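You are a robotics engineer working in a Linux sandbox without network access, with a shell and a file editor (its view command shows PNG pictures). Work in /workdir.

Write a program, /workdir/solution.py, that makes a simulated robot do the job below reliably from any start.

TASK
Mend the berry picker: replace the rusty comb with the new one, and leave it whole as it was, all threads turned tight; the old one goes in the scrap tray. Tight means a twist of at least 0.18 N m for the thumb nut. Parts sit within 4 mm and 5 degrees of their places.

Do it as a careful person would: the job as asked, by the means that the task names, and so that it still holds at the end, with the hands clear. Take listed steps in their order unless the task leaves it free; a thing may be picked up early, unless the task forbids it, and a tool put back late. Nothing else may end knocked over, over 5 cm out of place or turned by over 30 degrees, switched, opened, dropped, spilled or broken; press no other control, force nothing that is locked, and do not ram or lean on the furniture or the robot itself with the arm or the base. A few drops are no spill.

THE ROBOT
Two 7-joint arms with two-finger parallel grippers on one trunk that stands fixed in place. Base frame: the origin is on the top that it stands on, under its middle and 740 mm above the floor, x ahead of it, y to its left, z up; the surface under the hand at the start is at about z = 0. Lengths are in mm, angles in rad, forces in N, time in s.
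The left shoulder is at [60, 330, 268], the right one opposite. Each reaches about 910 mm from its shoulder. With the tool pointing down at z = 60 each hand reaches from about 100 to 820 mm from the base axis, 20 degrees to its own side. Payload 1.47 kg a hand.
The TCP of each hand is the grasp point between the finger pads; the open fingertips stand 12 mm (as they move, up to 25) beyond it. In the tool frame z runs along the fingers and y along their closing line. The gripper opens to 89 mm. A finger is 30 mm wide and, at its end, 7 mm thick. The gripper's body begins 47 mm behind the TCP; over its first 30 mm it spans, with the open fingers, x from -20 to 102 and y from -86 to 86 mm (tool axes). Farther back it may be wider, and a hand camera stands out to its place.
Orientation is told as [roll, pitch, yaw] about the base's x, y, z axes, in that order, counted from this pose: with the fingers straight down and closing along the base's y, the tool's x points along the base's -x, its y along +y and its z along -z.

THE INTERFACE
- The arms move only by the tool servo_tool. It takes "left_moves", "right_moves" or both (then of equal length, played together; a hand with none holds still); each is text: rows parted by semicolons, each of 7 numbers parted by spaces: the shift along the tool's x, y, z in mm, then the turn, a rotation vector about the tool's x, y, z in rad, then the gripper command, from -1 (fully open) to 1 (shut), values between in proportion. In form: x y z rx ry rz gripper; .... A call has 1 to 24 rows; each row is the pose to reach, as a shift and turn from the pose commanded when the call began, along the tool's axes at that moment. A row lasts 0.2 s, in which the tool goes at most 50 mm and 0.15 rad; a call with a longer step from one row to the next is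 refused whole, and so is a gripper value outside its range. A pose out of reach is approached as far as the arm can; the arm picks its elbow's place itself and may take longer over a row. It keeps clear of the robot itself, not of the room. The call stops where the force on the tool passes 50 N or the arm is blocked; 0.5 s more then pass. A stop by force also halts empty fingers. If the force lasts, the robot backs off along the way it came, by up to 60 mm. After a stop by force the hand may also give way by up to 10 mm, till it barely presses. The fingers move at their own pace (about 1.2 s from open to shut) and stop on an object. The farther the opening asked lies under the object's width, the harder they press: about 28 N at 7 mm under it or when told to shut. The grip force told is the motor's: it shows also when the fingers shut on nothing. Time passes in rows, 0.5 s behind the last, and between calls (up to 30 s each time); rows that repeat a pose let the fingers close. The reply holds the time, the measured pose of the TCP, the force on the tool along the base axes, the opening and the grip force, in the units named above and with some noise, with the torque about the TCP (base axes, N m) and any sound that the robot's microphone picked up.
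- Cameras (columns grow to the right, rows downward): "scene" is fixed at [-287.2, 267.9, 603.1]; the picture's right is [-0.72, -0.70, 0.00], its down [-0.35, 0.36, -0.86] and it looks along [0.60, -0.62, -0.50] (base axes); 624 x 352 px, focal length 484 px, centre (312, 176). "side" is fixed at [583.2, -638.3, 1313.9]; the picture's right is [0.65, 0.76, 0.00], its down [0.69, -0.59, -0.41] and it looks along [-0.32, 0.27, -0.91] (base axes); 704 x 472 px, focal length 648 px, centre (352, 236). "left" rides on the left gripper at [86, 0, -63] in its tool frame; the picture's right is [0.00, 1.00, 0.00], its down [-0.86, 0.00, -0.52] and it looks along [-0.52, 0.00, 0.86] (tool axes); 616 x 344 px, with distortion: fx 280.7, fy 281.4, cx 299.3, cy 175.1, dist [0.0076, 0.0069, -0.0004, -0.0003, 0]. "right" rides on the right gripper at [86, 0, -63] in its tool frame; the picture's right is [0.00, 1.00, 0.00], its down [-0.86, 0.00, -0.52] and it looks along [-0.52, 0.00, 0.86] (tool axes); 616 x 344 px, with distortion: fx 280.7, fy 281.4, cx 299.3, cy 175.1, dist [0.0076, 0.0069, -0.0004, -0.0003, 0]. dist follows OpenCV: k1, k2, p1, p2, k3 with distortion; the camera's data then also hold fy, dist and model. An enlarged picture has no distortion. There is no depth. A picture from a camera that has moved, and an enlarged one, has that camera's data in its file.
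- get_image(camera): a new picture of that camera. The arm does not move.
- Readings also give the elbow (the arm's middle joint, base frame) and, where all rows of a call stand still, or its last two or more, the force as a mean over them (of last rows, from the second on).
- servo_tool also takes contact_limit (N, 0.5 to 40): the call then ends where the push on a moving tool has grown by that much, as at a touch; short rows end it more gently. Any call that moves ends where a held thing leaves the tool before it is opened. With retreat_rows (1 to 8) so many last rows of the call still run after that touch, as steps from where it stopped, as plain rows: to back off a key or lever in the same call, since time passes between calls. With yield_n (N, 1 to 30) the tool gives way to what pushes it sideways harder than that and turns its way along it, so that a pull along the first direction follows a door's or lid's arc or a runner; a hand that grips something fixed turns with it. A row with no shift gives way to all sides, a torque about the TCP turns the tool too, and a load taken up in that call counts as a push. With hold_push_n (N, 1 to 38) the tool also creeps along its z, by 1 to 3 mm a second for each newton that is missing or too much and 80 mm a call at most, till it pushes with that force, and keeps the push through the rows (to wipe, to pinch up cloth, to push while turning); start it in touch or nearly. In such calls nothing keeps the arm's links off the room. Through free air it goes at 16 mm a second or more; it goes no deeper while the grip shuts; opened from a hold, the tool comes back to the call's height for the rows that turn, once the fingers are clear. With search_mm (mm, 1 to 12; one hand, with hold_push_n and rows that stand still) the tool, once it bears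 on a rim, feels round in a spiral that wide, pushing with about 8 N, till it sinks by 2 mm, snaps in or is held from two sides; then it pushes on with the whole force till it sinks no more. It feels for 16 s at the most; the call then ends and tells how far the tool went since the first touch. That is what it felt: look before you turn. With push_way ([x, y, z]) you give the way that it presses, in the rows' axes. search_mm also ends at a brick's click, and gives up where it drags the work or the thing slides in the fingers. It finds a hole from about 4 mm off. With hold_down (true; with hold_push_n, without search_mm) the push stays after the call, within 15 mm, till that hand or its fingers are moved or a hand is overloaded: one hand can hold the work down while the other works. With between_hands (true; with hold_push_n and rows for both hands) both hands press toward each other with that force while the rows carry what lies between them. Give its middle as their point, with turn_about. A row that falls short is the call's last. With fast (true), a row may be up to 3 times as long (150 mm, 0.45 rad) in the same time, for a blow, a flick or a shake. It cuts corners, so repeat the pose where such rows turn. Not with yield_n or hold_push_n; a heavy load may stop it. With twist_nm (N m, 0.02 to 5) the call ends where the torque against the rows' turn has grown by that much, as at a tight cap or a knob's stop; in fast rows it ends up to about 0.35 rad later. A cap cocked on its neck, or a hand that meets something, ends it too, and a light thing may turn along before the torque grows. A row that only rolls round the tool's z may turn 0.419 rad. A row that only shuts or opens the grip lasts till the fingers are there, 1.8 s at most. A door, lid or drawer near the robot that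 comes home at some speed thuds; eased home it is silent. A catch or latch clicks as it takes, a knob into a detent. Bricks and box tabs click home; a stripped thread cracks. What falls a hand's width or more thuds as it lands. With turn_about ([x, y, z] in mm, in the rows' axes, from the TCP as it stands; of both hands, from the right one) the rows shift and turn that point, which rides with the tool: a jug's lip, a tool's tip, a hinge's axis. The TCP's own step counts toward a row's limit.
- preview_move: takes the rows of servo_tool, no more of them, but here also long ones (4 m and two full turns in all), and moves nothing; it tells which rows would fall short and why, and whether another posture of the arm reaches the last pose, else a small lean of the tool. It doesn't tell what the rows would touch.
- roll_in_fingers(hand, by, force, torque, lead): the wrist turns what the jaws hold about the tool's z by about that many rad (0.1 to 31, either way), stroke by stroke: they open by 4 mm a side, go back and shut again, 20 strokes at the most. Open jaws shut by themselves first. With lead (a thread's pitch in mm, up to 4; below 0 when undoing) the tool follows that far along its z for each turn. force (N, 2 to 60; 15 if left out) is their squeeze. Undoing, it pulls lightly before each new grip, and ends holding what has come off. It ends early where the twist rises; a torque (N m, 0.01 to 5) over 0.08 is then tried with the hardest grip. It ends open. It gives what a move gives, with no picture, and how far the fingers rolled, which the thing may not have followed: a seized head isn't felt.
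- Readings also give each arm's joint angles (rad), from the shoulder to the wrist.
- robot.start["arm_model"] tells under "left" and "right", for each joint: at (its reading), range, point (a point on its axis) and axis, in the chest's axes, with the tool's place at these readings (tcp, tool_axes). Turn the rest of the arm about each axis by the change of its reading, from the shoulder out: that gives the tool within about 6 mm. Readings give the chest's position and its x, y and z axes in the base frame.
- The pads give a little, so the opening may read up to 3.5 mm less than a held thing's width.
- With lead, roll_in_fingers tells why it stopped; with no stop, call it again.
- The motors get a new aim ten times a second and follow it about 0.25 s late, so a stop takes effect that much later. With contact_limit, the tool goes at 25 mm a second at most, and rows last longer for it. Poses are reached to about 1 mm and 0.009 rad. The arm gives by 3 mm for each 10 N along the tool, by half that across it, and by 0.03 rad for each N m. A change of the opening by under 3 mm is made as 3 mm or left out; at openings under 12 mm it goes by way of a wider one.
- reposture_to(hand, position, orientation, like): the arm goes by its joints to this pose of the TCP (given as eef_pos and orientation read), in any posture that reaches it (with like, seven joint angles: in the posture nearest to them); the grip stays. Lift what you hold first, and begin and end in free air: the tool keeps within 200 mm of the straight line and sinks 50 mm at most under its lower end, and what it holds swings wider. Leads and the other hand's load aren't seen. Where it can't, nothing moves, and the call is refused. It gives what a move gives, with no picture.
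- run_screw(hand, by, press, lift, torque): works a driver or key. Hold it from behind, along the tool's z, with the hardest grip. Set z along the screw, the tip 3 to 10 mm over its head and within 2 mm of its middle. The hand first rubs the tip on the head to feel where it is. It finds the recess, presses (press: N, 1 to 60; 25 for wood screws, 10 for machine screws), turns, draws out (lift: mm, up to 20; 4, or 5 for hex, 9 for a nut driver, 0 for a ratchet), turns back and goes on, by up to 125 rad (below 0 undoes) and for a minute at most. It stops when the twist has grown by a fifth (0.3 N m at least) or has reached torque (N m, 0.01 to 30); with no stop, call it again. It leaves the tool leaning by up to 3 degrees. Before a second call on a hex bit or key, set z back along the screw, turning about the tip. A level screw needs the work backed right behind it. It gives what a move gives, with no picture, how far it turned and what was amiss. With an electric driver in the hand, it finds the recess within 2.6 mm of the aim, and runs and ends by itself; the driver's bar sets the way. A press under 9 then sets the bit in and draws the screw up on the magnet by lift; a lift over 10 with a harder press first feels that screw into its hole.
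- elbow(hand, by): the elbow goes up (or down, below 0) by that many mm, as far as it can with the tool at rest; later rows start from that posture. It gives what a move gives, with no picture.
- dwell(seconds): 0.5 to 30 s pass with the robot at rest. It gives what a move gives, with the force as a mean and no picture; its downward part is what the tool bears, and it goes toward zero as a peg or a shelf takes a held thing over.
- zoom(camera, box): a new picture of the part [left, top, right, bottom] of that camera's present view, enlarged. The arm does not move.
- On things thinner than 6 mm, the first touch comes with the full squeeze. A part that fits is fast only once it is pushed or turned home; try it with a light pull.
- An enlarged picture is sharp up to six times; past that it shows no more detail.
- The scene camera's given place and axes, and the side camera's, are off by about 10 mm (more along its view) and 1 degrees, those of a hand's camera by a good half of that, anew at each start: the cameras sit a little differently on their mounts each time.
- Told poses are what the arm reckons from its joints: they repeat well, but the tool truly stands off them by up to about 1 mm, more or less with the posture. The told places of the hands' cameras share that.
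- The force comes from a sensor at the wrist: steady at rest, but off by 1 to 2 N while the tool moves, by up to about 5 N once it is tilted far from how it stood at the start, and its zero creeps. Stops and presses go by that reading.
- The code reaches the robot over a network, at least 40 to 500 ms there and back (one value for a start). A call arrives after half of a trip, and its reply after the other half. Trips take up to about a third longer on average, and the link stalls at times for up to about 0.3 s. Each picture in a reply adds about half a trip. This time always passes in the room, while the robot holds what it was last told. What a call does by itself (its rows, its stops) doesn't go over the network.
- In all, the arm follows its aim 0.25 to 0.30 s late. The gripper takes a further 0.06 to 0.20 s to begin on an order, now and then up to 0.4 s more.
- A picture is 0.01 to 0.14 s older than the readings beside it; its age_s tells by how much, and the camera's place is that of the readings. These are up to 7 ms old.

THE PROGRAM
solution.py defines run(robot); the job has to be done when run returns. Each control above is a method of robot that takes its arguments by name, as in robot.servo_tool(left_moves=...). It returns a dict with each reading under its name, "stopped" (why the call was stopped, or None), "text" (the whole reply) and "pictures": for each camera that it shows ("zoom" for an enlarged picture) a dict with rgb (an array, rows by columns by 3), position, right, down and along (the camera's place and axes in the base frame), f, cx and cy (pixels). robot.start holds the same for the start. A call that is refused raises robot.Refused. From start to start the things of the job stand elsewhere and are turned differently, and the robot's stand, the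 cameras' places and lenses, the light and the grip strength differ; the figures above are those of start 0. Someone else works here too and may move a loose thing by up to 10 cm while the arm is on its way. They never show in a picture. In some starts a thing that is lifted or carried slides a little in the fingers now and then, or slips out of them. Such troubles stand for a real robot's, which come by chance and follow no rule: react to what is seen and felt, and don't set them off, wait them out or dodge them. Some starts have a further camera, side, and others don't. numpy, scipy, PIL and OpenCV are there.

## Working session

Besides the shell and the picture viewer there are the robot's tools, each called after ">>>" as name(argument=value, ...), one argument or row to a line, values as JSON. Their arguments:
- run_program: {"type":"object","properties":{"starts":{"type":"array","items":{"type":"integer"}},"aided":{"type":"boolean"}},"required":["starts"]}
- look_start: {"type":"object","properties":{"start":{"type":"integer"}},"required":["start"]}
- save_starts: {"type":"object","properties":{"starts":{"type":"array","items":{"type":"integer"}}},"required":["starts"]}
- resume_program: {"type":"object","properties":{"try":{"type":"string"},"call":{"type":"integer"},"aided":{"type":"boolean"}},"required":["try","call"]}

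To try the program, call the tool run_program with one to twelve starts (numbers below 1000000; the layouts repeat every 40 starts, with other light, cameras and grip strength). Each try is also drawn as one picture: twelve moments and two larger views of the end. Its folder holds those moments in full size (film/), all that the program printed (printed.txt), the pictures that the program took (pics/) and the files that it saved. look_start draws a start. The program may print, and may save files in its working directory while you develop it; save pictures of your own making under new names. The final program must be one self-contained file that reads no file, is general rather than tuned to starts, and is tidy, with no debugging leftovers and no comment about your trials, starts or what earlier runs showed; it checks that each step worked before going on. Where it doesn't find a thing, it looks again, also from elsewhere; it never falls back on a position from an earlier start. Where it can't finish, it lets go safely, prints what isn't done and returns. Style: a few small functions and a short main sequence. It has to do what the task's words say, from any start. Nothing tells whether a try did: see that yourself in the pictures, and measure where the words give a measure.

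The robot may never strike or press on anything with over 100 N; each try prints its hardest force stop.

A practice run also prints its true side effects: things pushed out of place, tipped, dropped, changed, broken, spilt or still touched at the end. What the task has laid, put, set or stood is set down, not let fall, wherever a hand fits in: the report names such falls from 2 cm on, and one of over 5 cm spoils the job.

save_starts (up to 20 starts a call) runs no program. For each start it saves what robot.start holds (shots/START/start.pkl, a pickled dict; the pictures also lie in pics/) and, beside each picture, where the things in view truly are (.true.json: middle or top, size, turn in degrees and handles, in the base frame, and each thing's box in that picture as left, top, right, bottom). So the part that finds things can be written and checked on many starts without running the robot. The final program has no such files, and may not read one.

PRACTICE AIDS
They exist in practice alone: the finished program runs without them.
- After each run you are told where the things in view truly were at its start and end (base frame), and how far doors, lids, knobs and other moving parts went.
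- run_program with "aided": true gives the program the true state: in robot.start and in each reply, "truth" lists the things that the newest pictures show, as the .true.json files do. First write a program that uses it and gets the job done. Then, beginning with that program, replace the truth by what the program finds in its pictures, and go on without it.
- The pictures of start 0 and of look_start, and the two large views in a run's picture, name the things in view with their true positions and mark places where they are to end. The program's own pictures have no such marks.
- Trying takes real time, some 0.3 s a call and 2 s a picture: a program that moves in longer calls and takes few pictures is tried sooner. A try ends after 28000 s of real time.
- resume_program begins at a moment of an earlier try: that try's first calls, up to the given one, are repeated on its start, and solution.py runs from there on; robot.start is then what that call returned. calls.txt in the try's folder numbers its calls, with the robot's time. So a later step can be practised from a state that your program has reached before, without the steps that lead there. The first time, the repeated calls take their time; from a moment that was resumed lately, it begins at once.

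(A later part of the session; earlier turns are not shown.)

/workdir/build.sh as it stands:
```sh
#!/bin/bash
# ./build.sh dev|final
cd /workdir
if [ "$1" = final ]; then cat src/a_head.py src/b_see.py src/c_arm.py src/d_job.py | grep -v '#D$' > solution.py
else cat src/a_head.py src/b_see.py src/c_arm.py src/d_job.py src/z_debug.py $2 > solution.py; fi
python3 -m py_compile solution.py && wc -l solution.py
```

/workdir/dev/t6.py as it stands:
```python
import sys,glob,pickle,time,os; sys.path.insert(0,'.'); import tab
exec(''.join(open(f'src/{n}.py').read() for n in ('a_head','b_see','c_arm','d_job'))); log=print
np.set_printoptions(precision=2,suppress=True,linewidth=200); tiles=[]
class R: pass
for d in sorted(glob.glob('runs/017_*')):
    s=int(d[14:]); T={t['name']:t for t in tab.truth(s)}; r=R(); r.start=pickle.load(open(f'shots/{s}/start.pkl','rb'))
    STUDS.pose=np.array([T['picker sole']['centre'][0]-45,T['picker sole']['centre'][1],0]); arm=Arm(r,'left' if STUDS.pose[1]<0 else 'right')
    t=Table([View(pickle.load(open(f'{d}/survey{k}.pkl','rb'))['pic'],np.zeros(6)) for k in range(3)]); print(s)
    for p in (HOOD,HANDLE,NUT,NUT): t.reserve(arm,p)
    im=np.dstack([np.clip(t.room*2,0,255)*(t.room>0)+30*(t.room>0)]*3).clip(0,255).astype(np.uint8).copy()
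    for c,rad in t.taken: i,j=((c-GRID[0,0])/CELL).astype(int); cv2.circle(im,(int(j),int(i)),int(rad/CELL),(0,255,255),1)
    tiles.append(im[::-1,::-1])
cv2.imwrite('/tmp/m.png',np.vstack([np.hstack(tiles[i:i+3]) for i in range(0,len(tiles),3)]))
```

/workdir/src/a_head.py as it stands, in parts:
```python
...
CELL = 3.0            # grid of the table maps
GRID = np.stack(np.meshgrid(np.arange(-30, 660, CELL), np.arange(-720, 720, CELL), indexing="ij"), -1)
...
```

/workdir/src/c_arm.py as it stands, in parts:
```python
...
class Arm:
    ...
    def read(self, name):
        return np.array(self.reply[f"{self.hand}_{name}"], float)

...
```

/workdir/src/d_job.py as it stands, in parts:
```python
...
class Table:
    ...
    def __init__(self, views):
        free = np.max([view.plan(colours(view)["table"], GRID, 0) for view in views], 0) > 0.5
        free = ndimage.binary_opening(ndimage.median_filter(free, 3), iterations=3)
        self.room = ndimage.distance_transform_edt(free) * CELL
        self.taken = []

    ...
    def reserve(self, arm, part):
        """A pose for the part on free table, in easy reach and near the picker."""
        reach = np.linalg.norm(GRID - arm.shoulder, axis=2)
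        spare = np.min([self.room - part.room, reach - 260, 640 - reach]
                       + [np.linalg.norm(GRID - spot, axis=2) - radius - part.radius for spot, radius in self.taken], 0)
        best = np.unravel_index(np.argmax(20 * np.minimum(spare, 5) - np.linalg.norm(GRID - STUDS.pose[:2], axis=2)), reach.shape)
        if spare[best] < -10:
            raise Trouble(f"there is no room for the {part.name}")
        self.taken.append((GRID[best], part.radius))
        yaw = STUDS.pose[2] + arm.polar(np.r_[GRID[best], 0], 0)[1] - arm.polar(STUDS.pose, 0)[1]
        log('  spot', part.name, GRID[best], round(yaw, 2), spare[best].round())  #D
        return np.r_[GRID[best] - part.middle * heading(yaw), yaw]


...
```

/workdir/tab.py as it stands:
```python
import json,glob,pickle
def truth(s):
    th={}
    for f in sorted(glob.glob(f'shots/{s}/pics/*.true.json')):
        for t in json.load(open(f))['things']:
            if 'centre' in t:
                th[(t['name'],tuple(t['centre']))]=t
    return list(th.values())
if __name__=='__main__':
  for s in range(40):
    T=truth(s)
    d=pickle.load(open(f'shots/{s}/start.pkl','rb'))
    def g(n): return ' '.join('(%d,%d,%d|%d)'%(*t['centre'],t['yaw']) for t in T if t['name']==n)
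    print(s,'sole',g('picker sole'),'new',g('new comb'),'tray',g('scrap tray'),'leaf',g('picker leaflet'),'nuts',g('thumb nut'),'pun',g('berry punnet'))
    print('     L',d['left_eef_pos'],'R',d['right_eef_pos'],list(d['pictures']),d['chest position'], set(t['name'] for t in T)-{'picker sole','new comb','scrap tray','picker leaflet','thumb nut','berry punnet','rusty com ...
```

View /workdir/start0/pics/000_side.png

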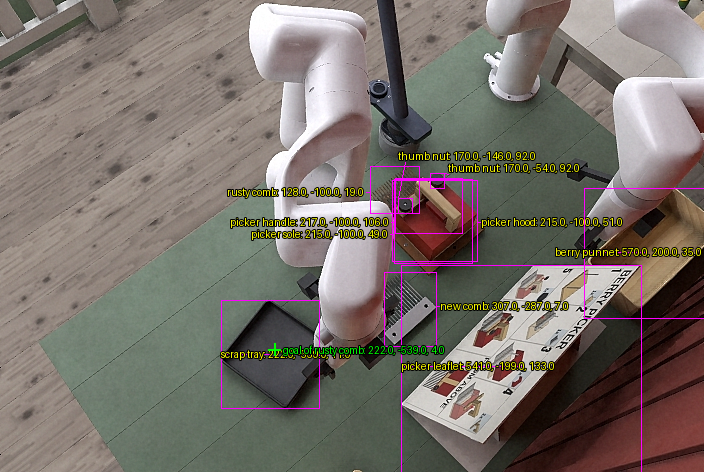

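View /workdir/start0/pics/000_scene.png

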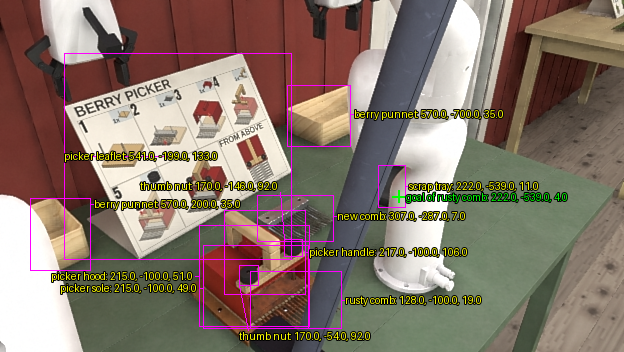

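```bash
cd /workdir && python3 - <<'E'
import re
p='src/d_job.py'; s=open(p).read()
s=s.replace("""        self.room = ndimage.distance_transform_edt(free) * CELL
""","""        self.room = ndimage.distance_transform_edt(np.pad(free & (GRID[..., 0] > 85), 1))[1:-1, 1:-1] * CELL
""")
open(p,'w').write(s)
E
python3 dev/t6.py | tr '\n' ' ' | sed 's/ spot//g' | fold -w 220
```

```text
13   hood [ 417. -168.] -0.88 6.0   handle [ 327. -333.] -1.31 5.0   thumb nut [ 438. -291.] -1.2 2.0   thumb nut [ 435. -390.] -1.46 6.0 14   hood [189.  90.] 0.24 5.0   handle [378.  90.] 0.67 6.0   thumb nut [288. 171
.] 0.71 5.0   thumb nut [339. 207.] 0.91 6.0 17   hood [189.  81.] 0.23 5.0   handle [372.  36.] 0.56 5.0   thumb nut [306. 138.] 0.66 5.0   thumb nut [291. 198.] 0.8 6.0 21   hood [285.  57.] -0.26 5.0   handle [177. -9
0.] -0.18 -1.0   thumb nut [ 324. -369.] -1.45 6.0   thumb nut [ 387. -372.] -1.43 6.0 22   hood [288.  69.] -0.25 5.0   handle [ 387. -186.] -0.89 6.0   thumb nut [ 354. -306.] -1.22 5.0   thumb nut [ 420. -303.] -1.23 
6.0 27   hood [189.  87.] 0.24 5.0   handle [387.   0.] 0.53 6.0   thumb nut [318. 102.] 0.6 7.0   thumb nut [294. 162.] 0.7 6.0 33   hood [189.  66.] 0.2 5.0   handle [375.  36.] 0.57 5.0   thumb nut [300. 132.] 0.63 6.
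0   thumb nut [288. 192.] 0.78 5.0 34   hood [189.  84.] 0.23 5.0   handle [372.  27.] 0.55 5.0   thumb nut [309. 132.] 0.65 6.0   thumb nut [285. 189.] 0.76 6.0 35 Traceback (most recent call last):
  File "/workdir/dev/t6.py", line 9, in <module>
    for p in (HOOD,HANDLE,NUT,NUT): t.reserve(arm,p)
                                    ~~~~~~~~~^^^^^^^
  File "<string>", line 432, in reserve
Trouble: there is no room for the hood
```

View /tmp/m.png

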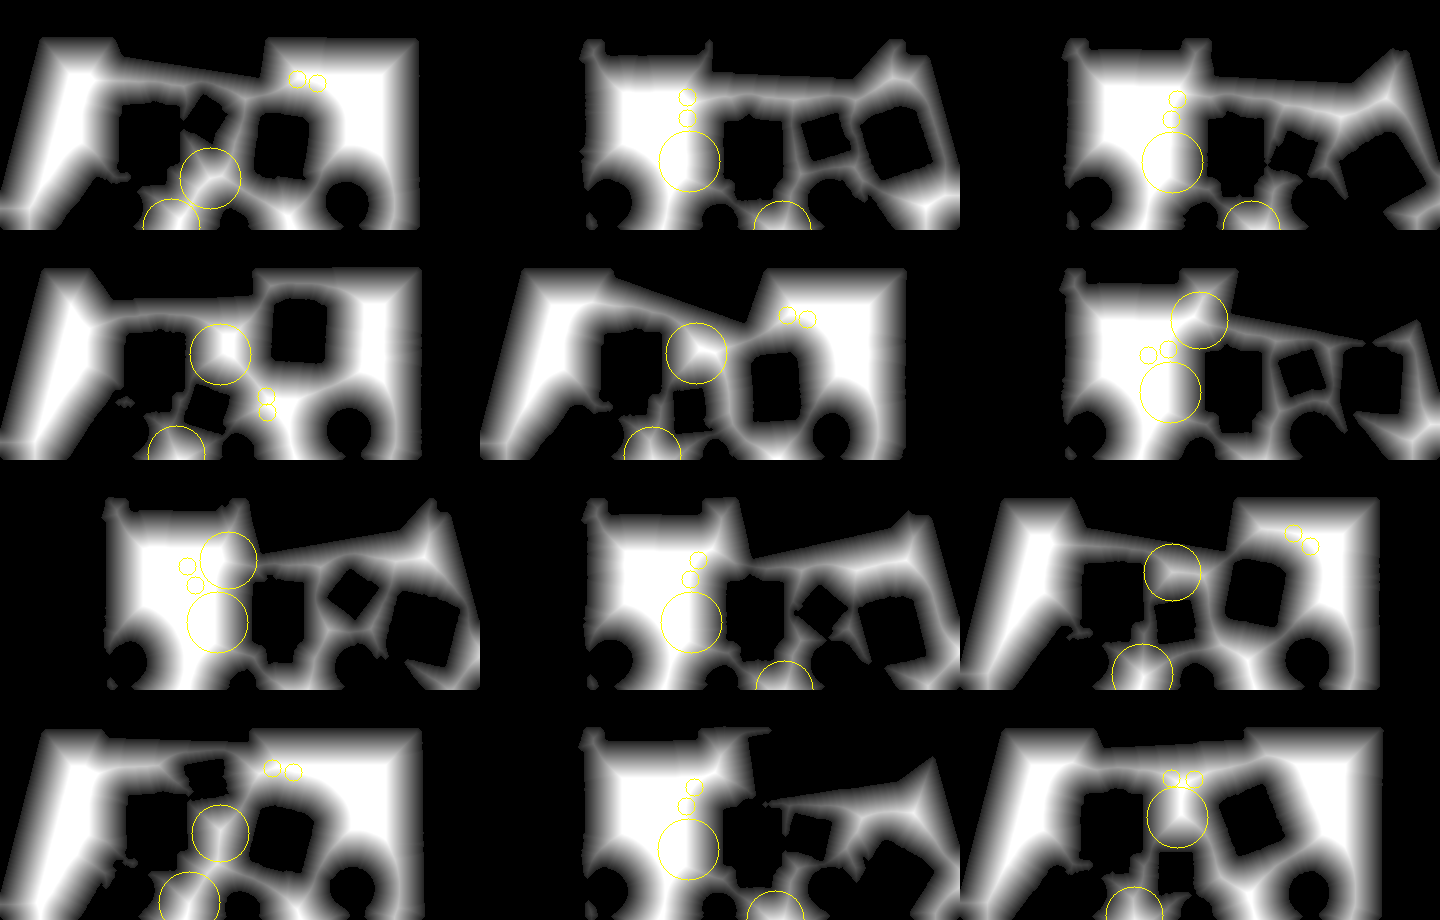

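```bash
cd /workdir && sed -i 's/    for p in (HOOD,HANDLE,NUT,NUT): t.reserve(arm,p)/    for p in (HOOD,HANDLE,NUT,NUT):\n        try: t.reserve(arm,p)\n        except Trouble as e: print(e)/' dev/t6.py && python3 dev/t6.py | tr '\n' ' ' | sed 's/ spot//g' | fold -w 220 | tail -5; python3 tab.py | grep sole | sed -n '1,40p' | cut -c1-200 | sed 's/nuts.*pun/pun/' | grep '(265'
```

```text
6.0 27   hood [189.  87.] 0.24 5.0   handle [387.   0.] 0.53 6.0   thumb nut [318. 102.] 0.6 7.0   thumb nut [294. 162.] 0.7 6.0 33   hood [189.  66.] 0.2 5.0   handle [375.  36.] 0.57 5.0   thumb nut [300. 132.] 0.63 6.
0   thumb nut [288. 192.] 0.78 5.0 34   hood [189.  84.] 0.23 5.0   handle [372.  27.] 0.55 5.0   thumb nut [309. 132.] 0.65 6.0   thumb nut [285. 189.] 0.76 6.0 35 there is no room for the hood   handle [321.  81.] -0.3
 -4.0   thumb nut [ 438. -282.] -1.18 5.0   thumb nut [ 399. -333.] -1.31 5.0 6   hood [237.  57.] -0.16 -0.0   handle [402. -57.] -0.63 6.0   thumb nut [ 408. -180.] -0.89 6.0   thumb nut [ 390. -240.] -1.04 6.0 8   hoo
d [189.  93.] 0.25 5.0   handle [399.  -3.] 0.54 6.0   thumb nut [318.  96.] 0.58 5.0   thumb nut [303. 156.] 0.7 6.0 9   hood [276.  66.] -0.23 5.0   handle [417. -48.] -0.63 -3.0   thumb nut [393.  84.] -0.41 -5.0   th
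umb nut [ 438. -282.] -1.18 6.0 1 sole (265,250,49|-90) new (181,65,7|-9) tray (188,-144,11|-87) leaf (576,172,133|-92) pun (620,550,35|-90)
3 sole (265,250,49|-90) new (214,70,7|89) tray  leaf (537,115,133|-102) pun (620,550,35|-90)
4 sole (265,250,49|-90) new (228,88,7|-99) tray (188,-129,11|-75) leaf (512,125,133|-90) pun (620,550,35|-90)
5 sole (265,250,49|-90) new (240,55,7|-159) tray (373,-173,11|-79) leaf (538,164,133|-99) pun (620,550,35|-90)
6 sole (265,250,49|-90) new (389,100,7|-81) tray (212,-120,11|-105) leaf (608,179,133|-93) pun (620,550,35|-90)
7 sole (265,250,49|-90) new (226,70,7|140) tray (316,-179,11|-57) leaf (563,149,133|-91) pun 
9 sole (265,250,49|-90) new (121,57,7|-1) tray (274,-160,11|-68) leaf (594,75,133|-86) pun (620,550,35|-90)
10 sole (265,250,49|-90) new (179,95,7|-2) tray (269,-143,11|-90) leaf (553,68,133|-81) pun (620,550,35|-90)
12 sole (265,250,49|-90) new (172,83,7|106) tray  leaf (562,154,133|-100) pun 
13 sole (265,250,49|-90) new (307,81,7|-33) tray (228,-137,11|-98) leaf (557,112,133|-99) pun (620,550,35|-90)
20 sole (265,250,49|-90) new (182,90,7|-160) tray (275,-145,11|-117) leaf (588,101,133|-94) pun (620,550,35|-90)
21 sole (265,250,49|-90) new (130,91,7|73) tray (354,-180,11|-93) leaf (553,171,133|-89) pun (620,550,35|-90)
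22 sole (265,250,49|-90) new (135,76,7|95) tray (197,-170,11|-86) leaf (536,78,133|-109) pun (620,550,35|-90)
23 sole (265,250,49|-90) new (174,69,7|-49) tray (272,-157,11|-84) leaf (551,58,133|-89) pun (620,550,35|-90)
29 sole (265,250,49|-90) new (208,28,7|-35) tray (275,-179,11|-101) leaf (559,135,133|-79) pun (620,550,35|-90)
35 sole (265,250,49|-90) new (181,65,7|99) tray (262,-174,11|-101) leaf (519,108,133|-100) pun 
```

View /tmp/m.png

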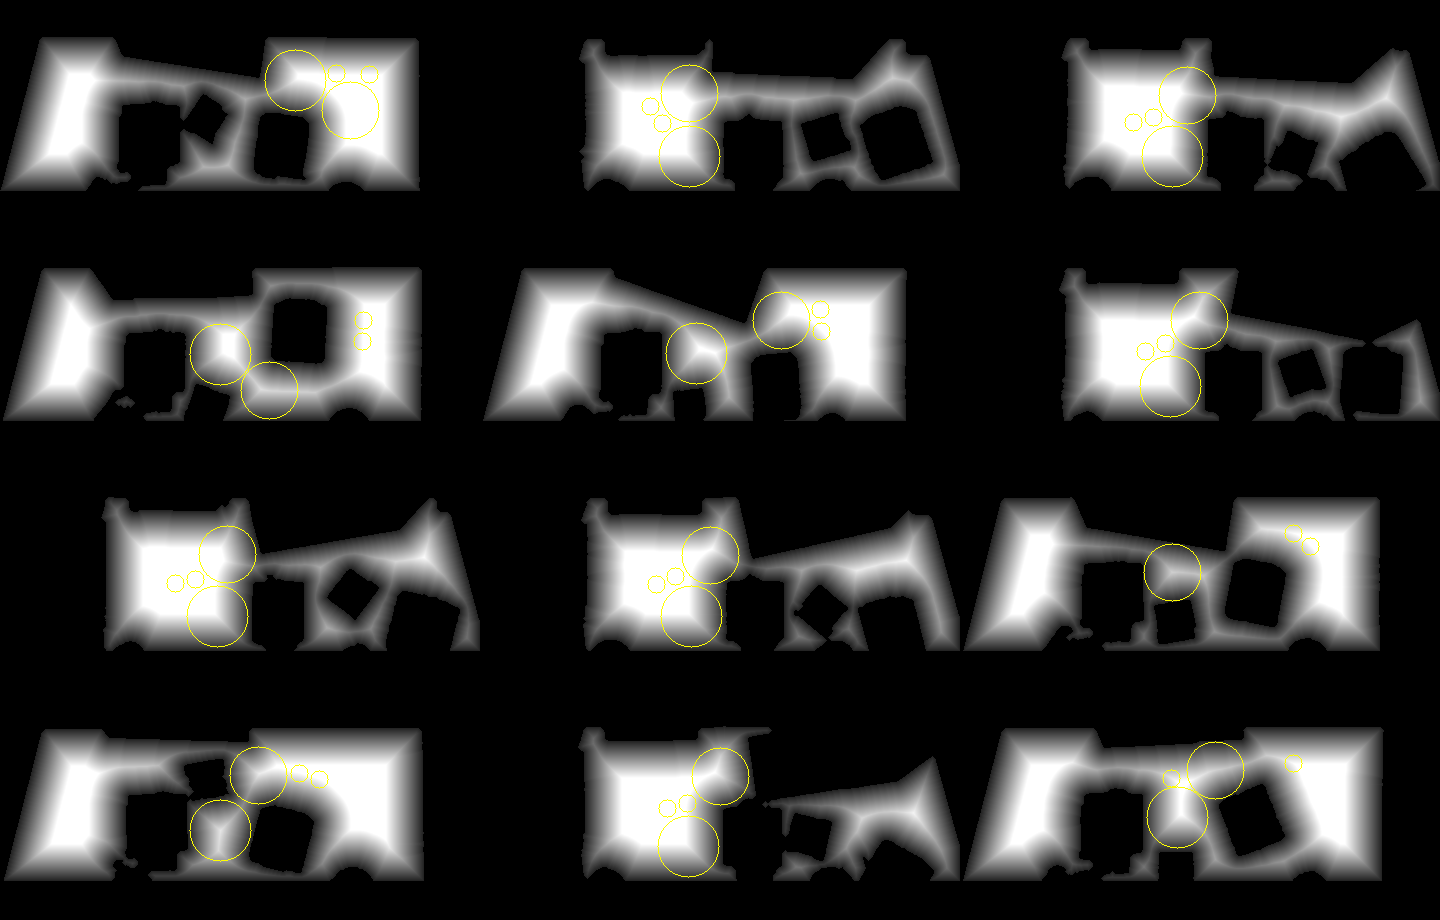

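```bash
cd /workdir && sed -i 's/np.argmax(20 \* np.minimum(spare, 5) - np.linalg.norm/np.argmax(100 * np.minimum(spare, 10) - np.linalg.norm/' src/d_job.py && python3 dev/t6.py | tr '\n' ' ' | sed 's/ spot//g' | fold -w 220 | tail -9; ./build.sh dev
```

```text
13   hood [ 420. -174.] -0.89 10.0   handle [ 330. -345.] -1.36 10.0   thumb nut [ 429. -423.] -1.55 10.0   thumb nut [ 438. -297.] -1.21 1.0 14   hood [195.  96.] 0.27 10.0   handle [390. 108.] 0.73 12.0   thumb nut [29
1. 189.] 0.77 11.0   thumb nut [345. 228.] 0.98 11.0 17   hood [195.  87.] 0.26 11.0   handle [384.  45.] 0.6 11.0   thumb nut [312. 153.] 0.71 11.0   thumb nut [378. 171.] 0.86 10.0 21   hood [288.  51.] -0.27 10.0   ha
ndle [ 330. -360.] -1.41 10.0   thumb nut [ 435. -429.] -1.56 9.0   thumb nut [ 444. -375.] -1.42 -1.0 22   hood [294.  63.] -0.27 11.0   handle [ 393. -192.] -0.91 11.0   thumb nut [ 354. -315.] -1.25 12.0   thumb nut [
 423. -315.] -1.26 11.0 27   hood [195.  93.] 0.27 11.0   handle [390.   6.] 0.54 11.0   thumb nut [327. 117.] 0.65 11.0   thumb nut [297. 180.] 0.76 11.0 33   hood [195.  72.] 0.23 11.0   handle [387.  45.] 0.6 11.0   t
humb nut [309. 144.] 0.68 10.0   thumb nut [303. 210.] 0.86 10.0 34   hood [195.  90.] 0.26 11.0   handle [384.  15.] 0.55 10.0   thumb nut [324. 126.] 0.66 10.0   thumb nut [291. 186.] 0.76 12.0 35   hood [ 438. -282.] 
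-1.18 10.0   handle [ 312. -429.] -1.68 11.0   thumb nut [ 435. -414.] -1.52 8.0 there is no room for the thumb nut 6   hood [423. -99.] -0.73 10.0   handle [237.  57.] -0.16 8.0   thumb nut [ 399. -231.] -1.02 11.0   th
umb nut [ 363. -288.] -1.16 11.0 8   hood [201.  99.] 0.3 11.0   handle [402.   6.] 0.56 11.0   thumb nut [336. 114.] 0.66 11.0   thumb nut [309. 177.] 0.77 10.0 9   hood [282.  60.] -0.25 11.0   handle [ 447. -264.] -1.
13 10.0   thumb nut [ 339. -333.] -1.31 11.0   thumb nut [ 390. -378.] -1.45 11.0 776 solution.py
```

>>> run_program(
  starts=[0,1],
  aided=true,
)

```text
start 0: the program ran to its end; ended at 430 s after 174 calls; force stops 0; side effects: bp hood is still touched; picture: runs/018_start0/film.png
truly, at the start (base frame, mm): new comb middle [307.0, -287.0, 7.0], turned -89.0 degrees; picker hood middle [215.0, -100.0, 51.0], turned -90.0 degrees; picker handle middle [217.0, -100.0, 106.0], turned -90.0 degrees; thumb nut middle [170.0, -54.0, 92.0], turned -90.0 degrees; thumb nut middle [170.0, -146.0, 92.0], turned -90.0 degrees; rusty comb middle [128.0, -100.0, 19.0], turned -90.0 degrees; scrap tray top [222.0, -539.0, 4.0], turned -76.0 degrees; picker leaflet middle [541.0, -199.0, 133.0], turned -86.0 degrees; berry punnet middle [570.0, 200.0, 35.0], turned -90.0 degrees; scrap tray middle [222.0, -539.0, 11.0], turned -76.0 degrees; picker sole middle [215.0, -100.0, 49.0], turned -90.0 degrees; berry punnet middle [570.0, -700.0, 35.0], turned -90.0 degrees
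truly, at the end (base frame, mm): new comb middle [307.0, -287.0, 7.0], turned -89.0 degrees; picker hood middle [215.0, -98.0, 51.0], turned -90.0 degrees; picker handle middle [395.0, 97.0, 32.0], turned -49.0 degrees; thumb nut middle [363.0, 219.0, 9.0], turned 50.0 degrees; thumb nut middle [304.0, 185.0, 9.0], turned 20.0 degrees; rusty comb middle [128.0, -98.0, 19.0], turned -91.0 degrees; scrap tray top [222.0, -539.0, 4.0], turned -76.0 degrees; picker sole middle [215.0, -99.0, 49.0], turned -90.0 degrees; picker leaflet middle [541.0, -199.0, 133.0], turned -86.0 degrees
tion.py", line 773, in run
    _run(_Spy(robot))
    ~~~~^^^^^^^^^^^^^
  File "solution.py", line 717, in run
    lift_off(arm, table, part)
    ~~~~~~~~^^^^^^^^^^^^^^^^^^
  File "solution.py", line 552, in lift_off
    in_hand(arm, part)  #D
    ~~~~~~~^^^^^^^^^^^
  File "solution.py", line 502, in in_hand
    raise Trouble(f"the {part.name} has slipped")
<run_path>.Trouble: the hood has slipped

start 1: the program ran to its end; ended at 403 s after 180 calls; force stops 0; side effects: bp hood is still touched; picture: runs/018_start1/film.png
truly, at the start (base frame, mm): new comb middle [181.0, 65.0, 7.0], turned -9.0 degrees; picker hood middle [265.0, 250.0, 51.0], turned -90.0 degrees; picker handle middle [267.0, 250.0, 106.0], turned -90.0 degrees; thumb nut middle [220.0, 296.0, 92.0], turned -90.0 degrees; thumb nut middle [220.0, 204.0, 92.0], turned -90.0 degrees; rusty comb middle [178.0, 250.0, 19.0], turned -90.0 degrees; scrap tray top [188.0, -144.0, 4.0], turned -87.0 degrees; berry punnet middle [620.0, 550.0, 35.0], turned -90.0 degrees; picker leaflet middle [576.0, 172.0, 133.0], turned -92.0 degrees; picker sole middle [265.0, 250.0, 49.0], turned -90.0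 degrees; scrap tray middle [188.0, -144.0, 11.0], turned -87.0 degrees
truly, at the end (base frame, mm): new comb middle [181.0, 65.0, 7.0], turned -9.0 degrees; picker hood middle [265.0, 250.0, 51.0], turned -89.0 degrees; picker handle middle [391.0, -129.0, 32.0], turned -133.0 degrees; thumb nut middle [343.0, -306.0, 9.0], turned -110.0 degrees; thumb nut middle [385.0, -255.0, 9.0], turned -107.0 degrees; rusty comb middle [178.0, 249.0, 19.0], turned -90.0 degrees; scrap tray top [188.0, -144.0, 4.0], turned -87.0 degrees; picker sole middle [265.0, 250.0, 49.0], turned -89.0 degrees; picker leaflet middle [576.0, 172.0, 133.0], turned -92.0 degrees; scrap tray middle [188.0, -144.0, 11.0], turned -87.0 degrees
tion.py", line 773, in run
    _run(_Spy(robot))
    ~~~~^^^^^^^^^^^^^
  File "solution.py", line 717, in run
    lift_off(arm, table, part)
    ~~~~~~~~^^^^^^^^^^^^^^^^^^
  File "solution.py", line 552, in lift_off
    in_hand(arm, part)  #D
    ~~~~~~~^^^^^^^^^^^
  File "solution.py", line 502, in in_hand
    raise Trouble(f"the {part.name} has slipped")
<run_path>.Trouble: the hood has slipped
```

```bash
cd /workdir; grep -v 'TRUE' runs/018_start0/log.txt | grep -v ' spin ' | cut -c1-230 | sed -n '1,200p' | awk 'NR>14' | head -70
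```

```text
  32   45.6   holes picker 0.54 [[0.66, 0.25], [0.45, 0.19]] [[0.0, 0.12], [-0.12, 0.25]] 92.06
  32   45.6   fix 6 [-4.34  6.23 -0.74] [16.2  8.6 -4.1] worst 0.27 [ 170.36 -144.45  100.98  169.9   -52.52  100.99]
  42   63.2   spot hood [201.  99.] 0.3 11.0
  42   63.2   spot handle [396.  96.] 0.72 10.0
  42   63.2   spot thumb nut [303. 186.] 0.79 11.0
  42   63.2   spot thumb nut [363. 219.] 0.97 11.0
  42   63.2 == nut off
  45   72.6   holes thumb nut 0.70 [[0.7, 0.16]] [[0.0, 0.12]] 0.0
  49   80.4   exact [-0.06 -0.44  0.8 ] [0.001 0.002 0.001]
  51   82.9   exact [-0.36 -0.24 -0.2 ] [0.001 0.002 0.001]
  53   85.3   exact [-0.36 -0.24 -0.2 ] [0.001 0.002 0.001]
  54   88.2   feel 112.0 True [170.6, -143.9, 112.0] [0.002, 0.0, 0.948] F[-0.1, 0.0, -0.1] T[0.01, -0.03, -0.02] w35.6 g0.1 
  55   89.8   grasp thumb nut [170.8, -144.2, 112.5] [0.0, 0.0, 0.948] F[0.2, -0.6, 0.1] T[-0.05, -0.09, 0.0] w28.4 g27.7 
  70  193.1   pull -0.4 [170.5, -144.3, 121.6] [0.0, 0.004, 0.948] F[0.0, 0.2, -0.9] T[-0.02, -0.01, -0.01] w28.8 g27.9 
  71  194.9   feel 130.6 True [170.7, -144.0, 131.3] [0.0, 0.005, 0.948] F[0.0, 0.0, -0.7] T[0.01, -0.01, -0.01] w28.8 g27.9 
  75  198.9   holes thumb nut 0.69 [[0.69, 0.21]] [[-0.88, 0.0]] 0.0
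  75  198.9   in hand thumb nut [[0.51, 0.71, 0.0]] [170.2, -144.0, 190.3] [0.0, 0.004, 0.948] F[-0.2, 0.0, -0.8] T[0.0, -0.03, -0.01] w28.8 g27.8 
  78  207.2   feel 34.0 True [303.5, 186.3, 35.1] [-0.005, 0.0, 1.735] F[0.1, -0.1, -0.8] T[0.02, 0.02, -0.01] w28.4 g28.3 
  79  209.5   stop left [303.8, 185.9, 29.0] [-0.005, 0.002, 1.735] F[0.2, 0.0, -0.1] T[-0.01, 0.02, -0.01] w28.4 g27.5 stopped in row 8 (left hand): the force on the tool changed by as much as was asked; the commanded pose now li
  80  210.8   feel 25.0 False [303.8, 185.9, 29.0] [-0.005, 0.002, 1.735] F[0.0, 0.0, -0.2] T[-0.02, -0.01, -0.01] w28.4 g27.7 
  82  214.5 == nut off
  85  219.1   holes thumb nut 0.55 [[0.55, 0.18]] [[0.5, 0.5]] 0.0
  89  226.3   exact [ 0.7  -0.62 -0.1 ] [ 0.002 -0.001  0.005]
  91  228.8   exact [-0.1   0.18 -0.3 ] [ 0.002 -0.001 -0.004]
  93  231.2   exact [-0.    0.18 -0.3 ] [-0.003  0.005  0.004]
  94  234.1   feel 112.0 True [170.5, -51.3, 111.8] [0.002, 0.005, 0.951] F[0.1, 0.0, -0.5] T[0.0, 0.02, 0.0] w37.6 g0.2 
  95  235.9   grasp thumb nut [170.9, -51.8, 112.8] [0.0, 0.007, 0.951] F[0.9, -1.0, 0.1] T[-0.04, -0.03, 0.01] w28.4 g27.6 
 110  339.7   pull -0.3 [170.6, -52.3, 121.4] [0.0, 0.005, 0.946] F[0.1, 0.2, -0.8] T[-0.02, 0.03, -0.01] w28.1 g27.9 
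 111  341.6   feel 130.6 True [170.5, -52.0, 130.7] [0.0, 0.005, 0.946] F[0.0, 0.2, -0.8] T[-0.01, 0.02, -0.01] w28.1 g28.1 
 115  345.6   holes thumb nut 0.69 [[0.69, 0.23]] [[-0.75, -0.12]] 0.0
 115  345.6   in hand thumb nut [[0.54, 0.54, 0.0]] [170.3, -51.5, 190.2] [0.0, 0.005, 0.946] F[-0.1, 0.0, -0.9] T[0.02, 0.0, -0.01] w28.1 g27.6 
 118  353.3   feel 34.0 True [362.9, 219.9, 34.6] [-0.002, -0.005, 1.918] F[-0.1, 0.1, -0.7] T[-0.01, -0.02, -0.01] w28.1 g27.7 
 119  355.7   stop left [363.2, 219.6, 28.9] [-0.002, -0.005, 1.916] F[-0.1, 0.3, -0.1] T[-0.05, 0.01, 0.0] w28.1 g27.9 stopped in row 8 (left hand): the force on the tool changed by as much as was asked; the commanded pose now li
 120  357.0   feel 25.0 False [363.2, 219.6, 28.9] [-0.002, -0.005, 1.916] F[-0.2, -0.1, -0.5] T[0.0, -0.02, -0.01] w28.1 g28.2 
 122  360.6 == handle off
 123  360.6   way handle 0.0 0
 127  366.1   holes studs 0.54 [[0.55, 0.28], [0.54, 0.29]] [[0.0, 1.0], [0.12, 1.0]] 92.0
 131  371.9   exact [ 1.3  -1.02  1.1 ] [0.003 0.    0.01 ]
 133  374.3   exact [ 0.2   0.08 -0.3 ] [-0.004 -0.    -0.004]
 135  376.7   exact [ 0.2   0.08 -0.3 ] [-0.004 -0.    -0.004]
 136  379.6   feel 146.0 True [199.9, -97.7, 146.0] [-0.004, 0.002, 0.0] F[-0.1, 0.1, -0.4] T[-0.02, 0.0, 0.0] w36.7 g0.0 
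 137  381.4   grasp handle [199.9, -97.8, 146.2] [-0.004, 0.0, 0.0] F[-0.1, -0.3, -0.1] T[-0.03, -0.03, -0.01] w22.0 g28.2 
 141  384.1   holes handle 0.42 [[0.44, 0.32], [0.4, 0.29]] [[-0.25, 1.5], [-0.12, 1.38]] 91.88
 141  384.1   in hand handle [[0.18, 1.44, 0.17], [0.06, 1.44, 0.17]] [199.9, -97.8, 146.2] [-0.004, 0.0, 0.0] F[0.0, -0.1, 0.0] T[-0.05, -0.01, 0.0] w22.0 g28.3 
 143  388.1   feel 171.0 True [200.0, -97.3, 170.6] [-0.002, 0.002, 0.0] F[0.0, 0.1, -1.4] T[-0.01, 0.02, 0.0] w22.0 g28.3 
 148  391.9   holes handle 0.82 [[0.83, 0.25], [0.81, 0.27]] [[-0.88, 1.62], [-1.12, 1.12]] 91.5
 148  391.9   in hand handle [[0.6, 1.4, 0.7], [0.85, 1.4, 0.7]] [200.6, -97.9, 179.7] [-0.004, 0.002, 0.0] F[-0.1, -0.1, -1.4] T[0.01, 0.0, 0.01] w22.0 g28.0 
 151  399.1   feel 78.0 True [382.5, 86.3, 78.6] [0.002, 0.0, 0.716] F[-0.3, 0.0, -1.1] T[0.0, -0.03, 0.0] w22.0 g27.4 
 152  401.5   stop left [382.4, 86.3, 72.6] [0.002, 0.0, 0.716] F[-0.2, 0.6, -0.4] T[-0.08, -0.02, -0.01] w22.0 g28.0 stopped in row 8 (left hand): the force on the tool changed by as much as was asked; the commanded pose now lies
 153  402.8   feel 69.0 False [382.4, 86.2, 72.6] [0.002, 0.0, 0.716] F[-0.2, 0.7, -0.3] T[-0.1, -0.02, -0.01] w22.0 g27.6 
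 155  406.4 == hood off
 156  406.4   way hood 0.0 0
 160  410.4   holes studs 0.60 [[0.59, 0.29], [0.61, 0.23]] [[0.0, 0.0], [0.0, -0.12]] 91.88
 164  416.3   exact [ 0.3  -0.71 -0.3 ] [ 0.    -0.004  0.005]
 166  418.7   exact [-0.5  -0.21 -0.2 ] [ 0.007  0.003 -0.004]
 168  421.3   exact [ 0.6   0.09 -0.4 ] [-0.007 -0.004  0.003]
 169  424.1   feel 101.0 True [212.4, -97.4, 101.1] [-0.007, -0.004, 0.007] F[-0.2, 0.3, -0.5] T[-0.04, -0.02, 0.0] w31.1 g0.1 
 170  426.0   grasp hood [212.3, -97.4, 101.2] [-0.007, -0.004, 0.007] F[-0.1, 0.0, -0.3] T[-0.04, -0.03, 0.0] w14.0 g27.7 
 174  428.7   holes hood 0.35 [[0.33, 0.2], [0.29, 0.16]] None None
 174  428.7 Traceback (most recent call last):
  File "solution.py", line 773, in run
    _run(_Spy(robot))
    ~~~~^^^^^^^^^^^^^
  File "solution.py", line 717, in run
    lift_off(arm, table, part)
    ~~~~~~~~^^^^^^^^^^^^^^^^^^
  File "solution.py", line 552, in lift_off
    in_hand(arm, part)  #D
    ~~~~~~~^^^^^^^^^^^
  File "solution.py", line 502, in in_hand
```

View /workdir/runs/018_start0/film.png

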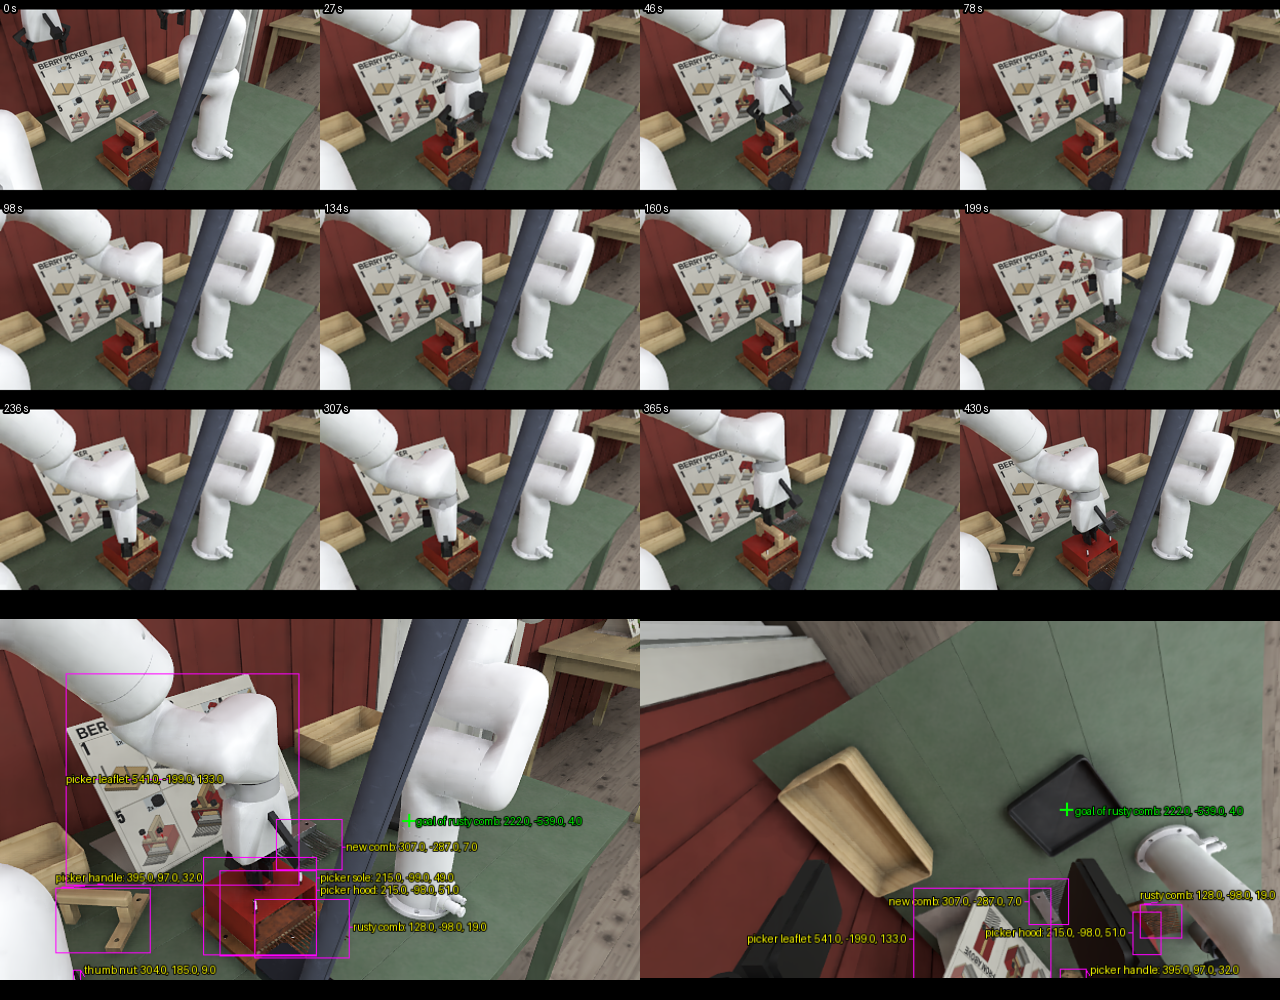

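```bash
cd /workdir && ls runs/018_start0/ | tr '\n' ' '; cat > dev/zm.py <<'E'
import sys,pickle,cv2,numpy as np
# zm.py out cols size files : plan views round the expected point
out,cols,size=sys.argv[1],int(sys.argv[2]),int(sys.argv[3]); T=[]
for f in sys.argv[4:]:
    d=pickle.load(open(f,'rb')); im=d['pic']['rgb'][...,::-1]
    h,w=im.shape[:2]; s=size/max(h,w); im=cv2.resize(im,None,fx=s,fy=s,interpolation=cv2.INTER_AREA)
    t=np.zeros((size,size,3),np.uint8); t[:im.shape[0],:im.shape[1]]=im[:size,:size]
    l=(d['point']-d['eye'])@d['axes']; p=(l[:2]/l[2]*d['pic']['f']+[d['pic']['cx'],d['pic']['cy']])*s
    cv2.drawMarker(t,(int(p[0]),int(p[1])),(0,255,0),0,8)
    cv2.putText(t,f.split('runs/')[-1].replace('start','s')[:-4],(3,12),0,.4,(0,255,255),1); T.append(t)
while len(T)%cols: T.append(0*T[0])
cv2.imwrite(out,np.vstack([np.hstack(T[i:i+cols]) for i in range(0,len(T),cols)]))
E
python3 dev/zm.py /tmp/m.png 4 300 runs/018_start0/z01{26,27,40,41,47,48,59,60,73,74}.pkl runs/018_start1/z01{79,80}.pkl; grep -v TRUE runs/018_start1/log.txt | grep -E 'in hand|holes st|fix' | cut -c1-150
```

```text
calls.txt film film.png log.txt pics printed.txt solution.py z0011.pkl z0012.pkl z0015.pkl z0016.pkl z0019.pkl z0020.pkl z0023.pkl z0024.pkl z0027.pkl z0028.pkl z0031.pkl z0032.pkl z0045.pkl z0075.pkl z0085.pkl z0115.pkl z0126.pkl z0127.pkl z0140.pkl z0141.pkl z0147.pkl z0148.pkl z0159.pkl z0160.pkl z0173.pkl z0174.pkl   32   40.0   fix 6 [-1.44 -2.58 -4.55] [-14.7  10.1 -10.5] worst 0.16 [219.61 204.09 101.02 219.21 296.22 100.96]
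  32   40.0   fix 6 [-1.51 -2.64 -4.55] [-15.   10.4 -10.6] worst 0.15 [219.58 204.08 101.   219.23 296.26 100.98]
  75  183.2   in hand thumb nut [[0.74, 0.38, -0.0]] [219.7, 203.4, 190.4] [-0.005, 0.0, -2.201] F[-0.1, -0.2, -0.3] T[0.03, -0.01, 0.0] w28.3 g28.3 
 115  322.8   in hand thumb nut [[1.64, 0.36, -0.0]] [218.4, 295.3, 190.4] [0.005, -0.003, -2.196] F[-0.1, 0.2, -0.3] T[-0.03, 0.01, 0.01] w28.8 g27.9
 133  348.4   holes studs 0.56 [[0.52, 0.21], [0.59, 0.27]] [[0.38, -0.75], [-0.5, -0.5]] 92.26
 147  363.7   in hand handle [[0.21, 0.11, -0.7], [0.58, 0.11, -0.69]] [248.8, 250.1, 145.9] [-0.003, 0.005, 0.005] F[-0.4, -0.2, 0.0] T[-0.02, -0.03,
 154  369.9   in hand handle [[-0.08, -0.38, -0.35], [0.29, -0.38, -0.35]] [248.6, 250.3, 180.0] [-0.002, 0.005, 0.005] F[0.0, -0.1, -1.0] T[0.02, 0.0
 166  387.3   holes studs 0.62 [[0.6, 0.21], [0.64, 0.27]] [[0.25, -0.38], [0.0, -0.12]] 92.25
```

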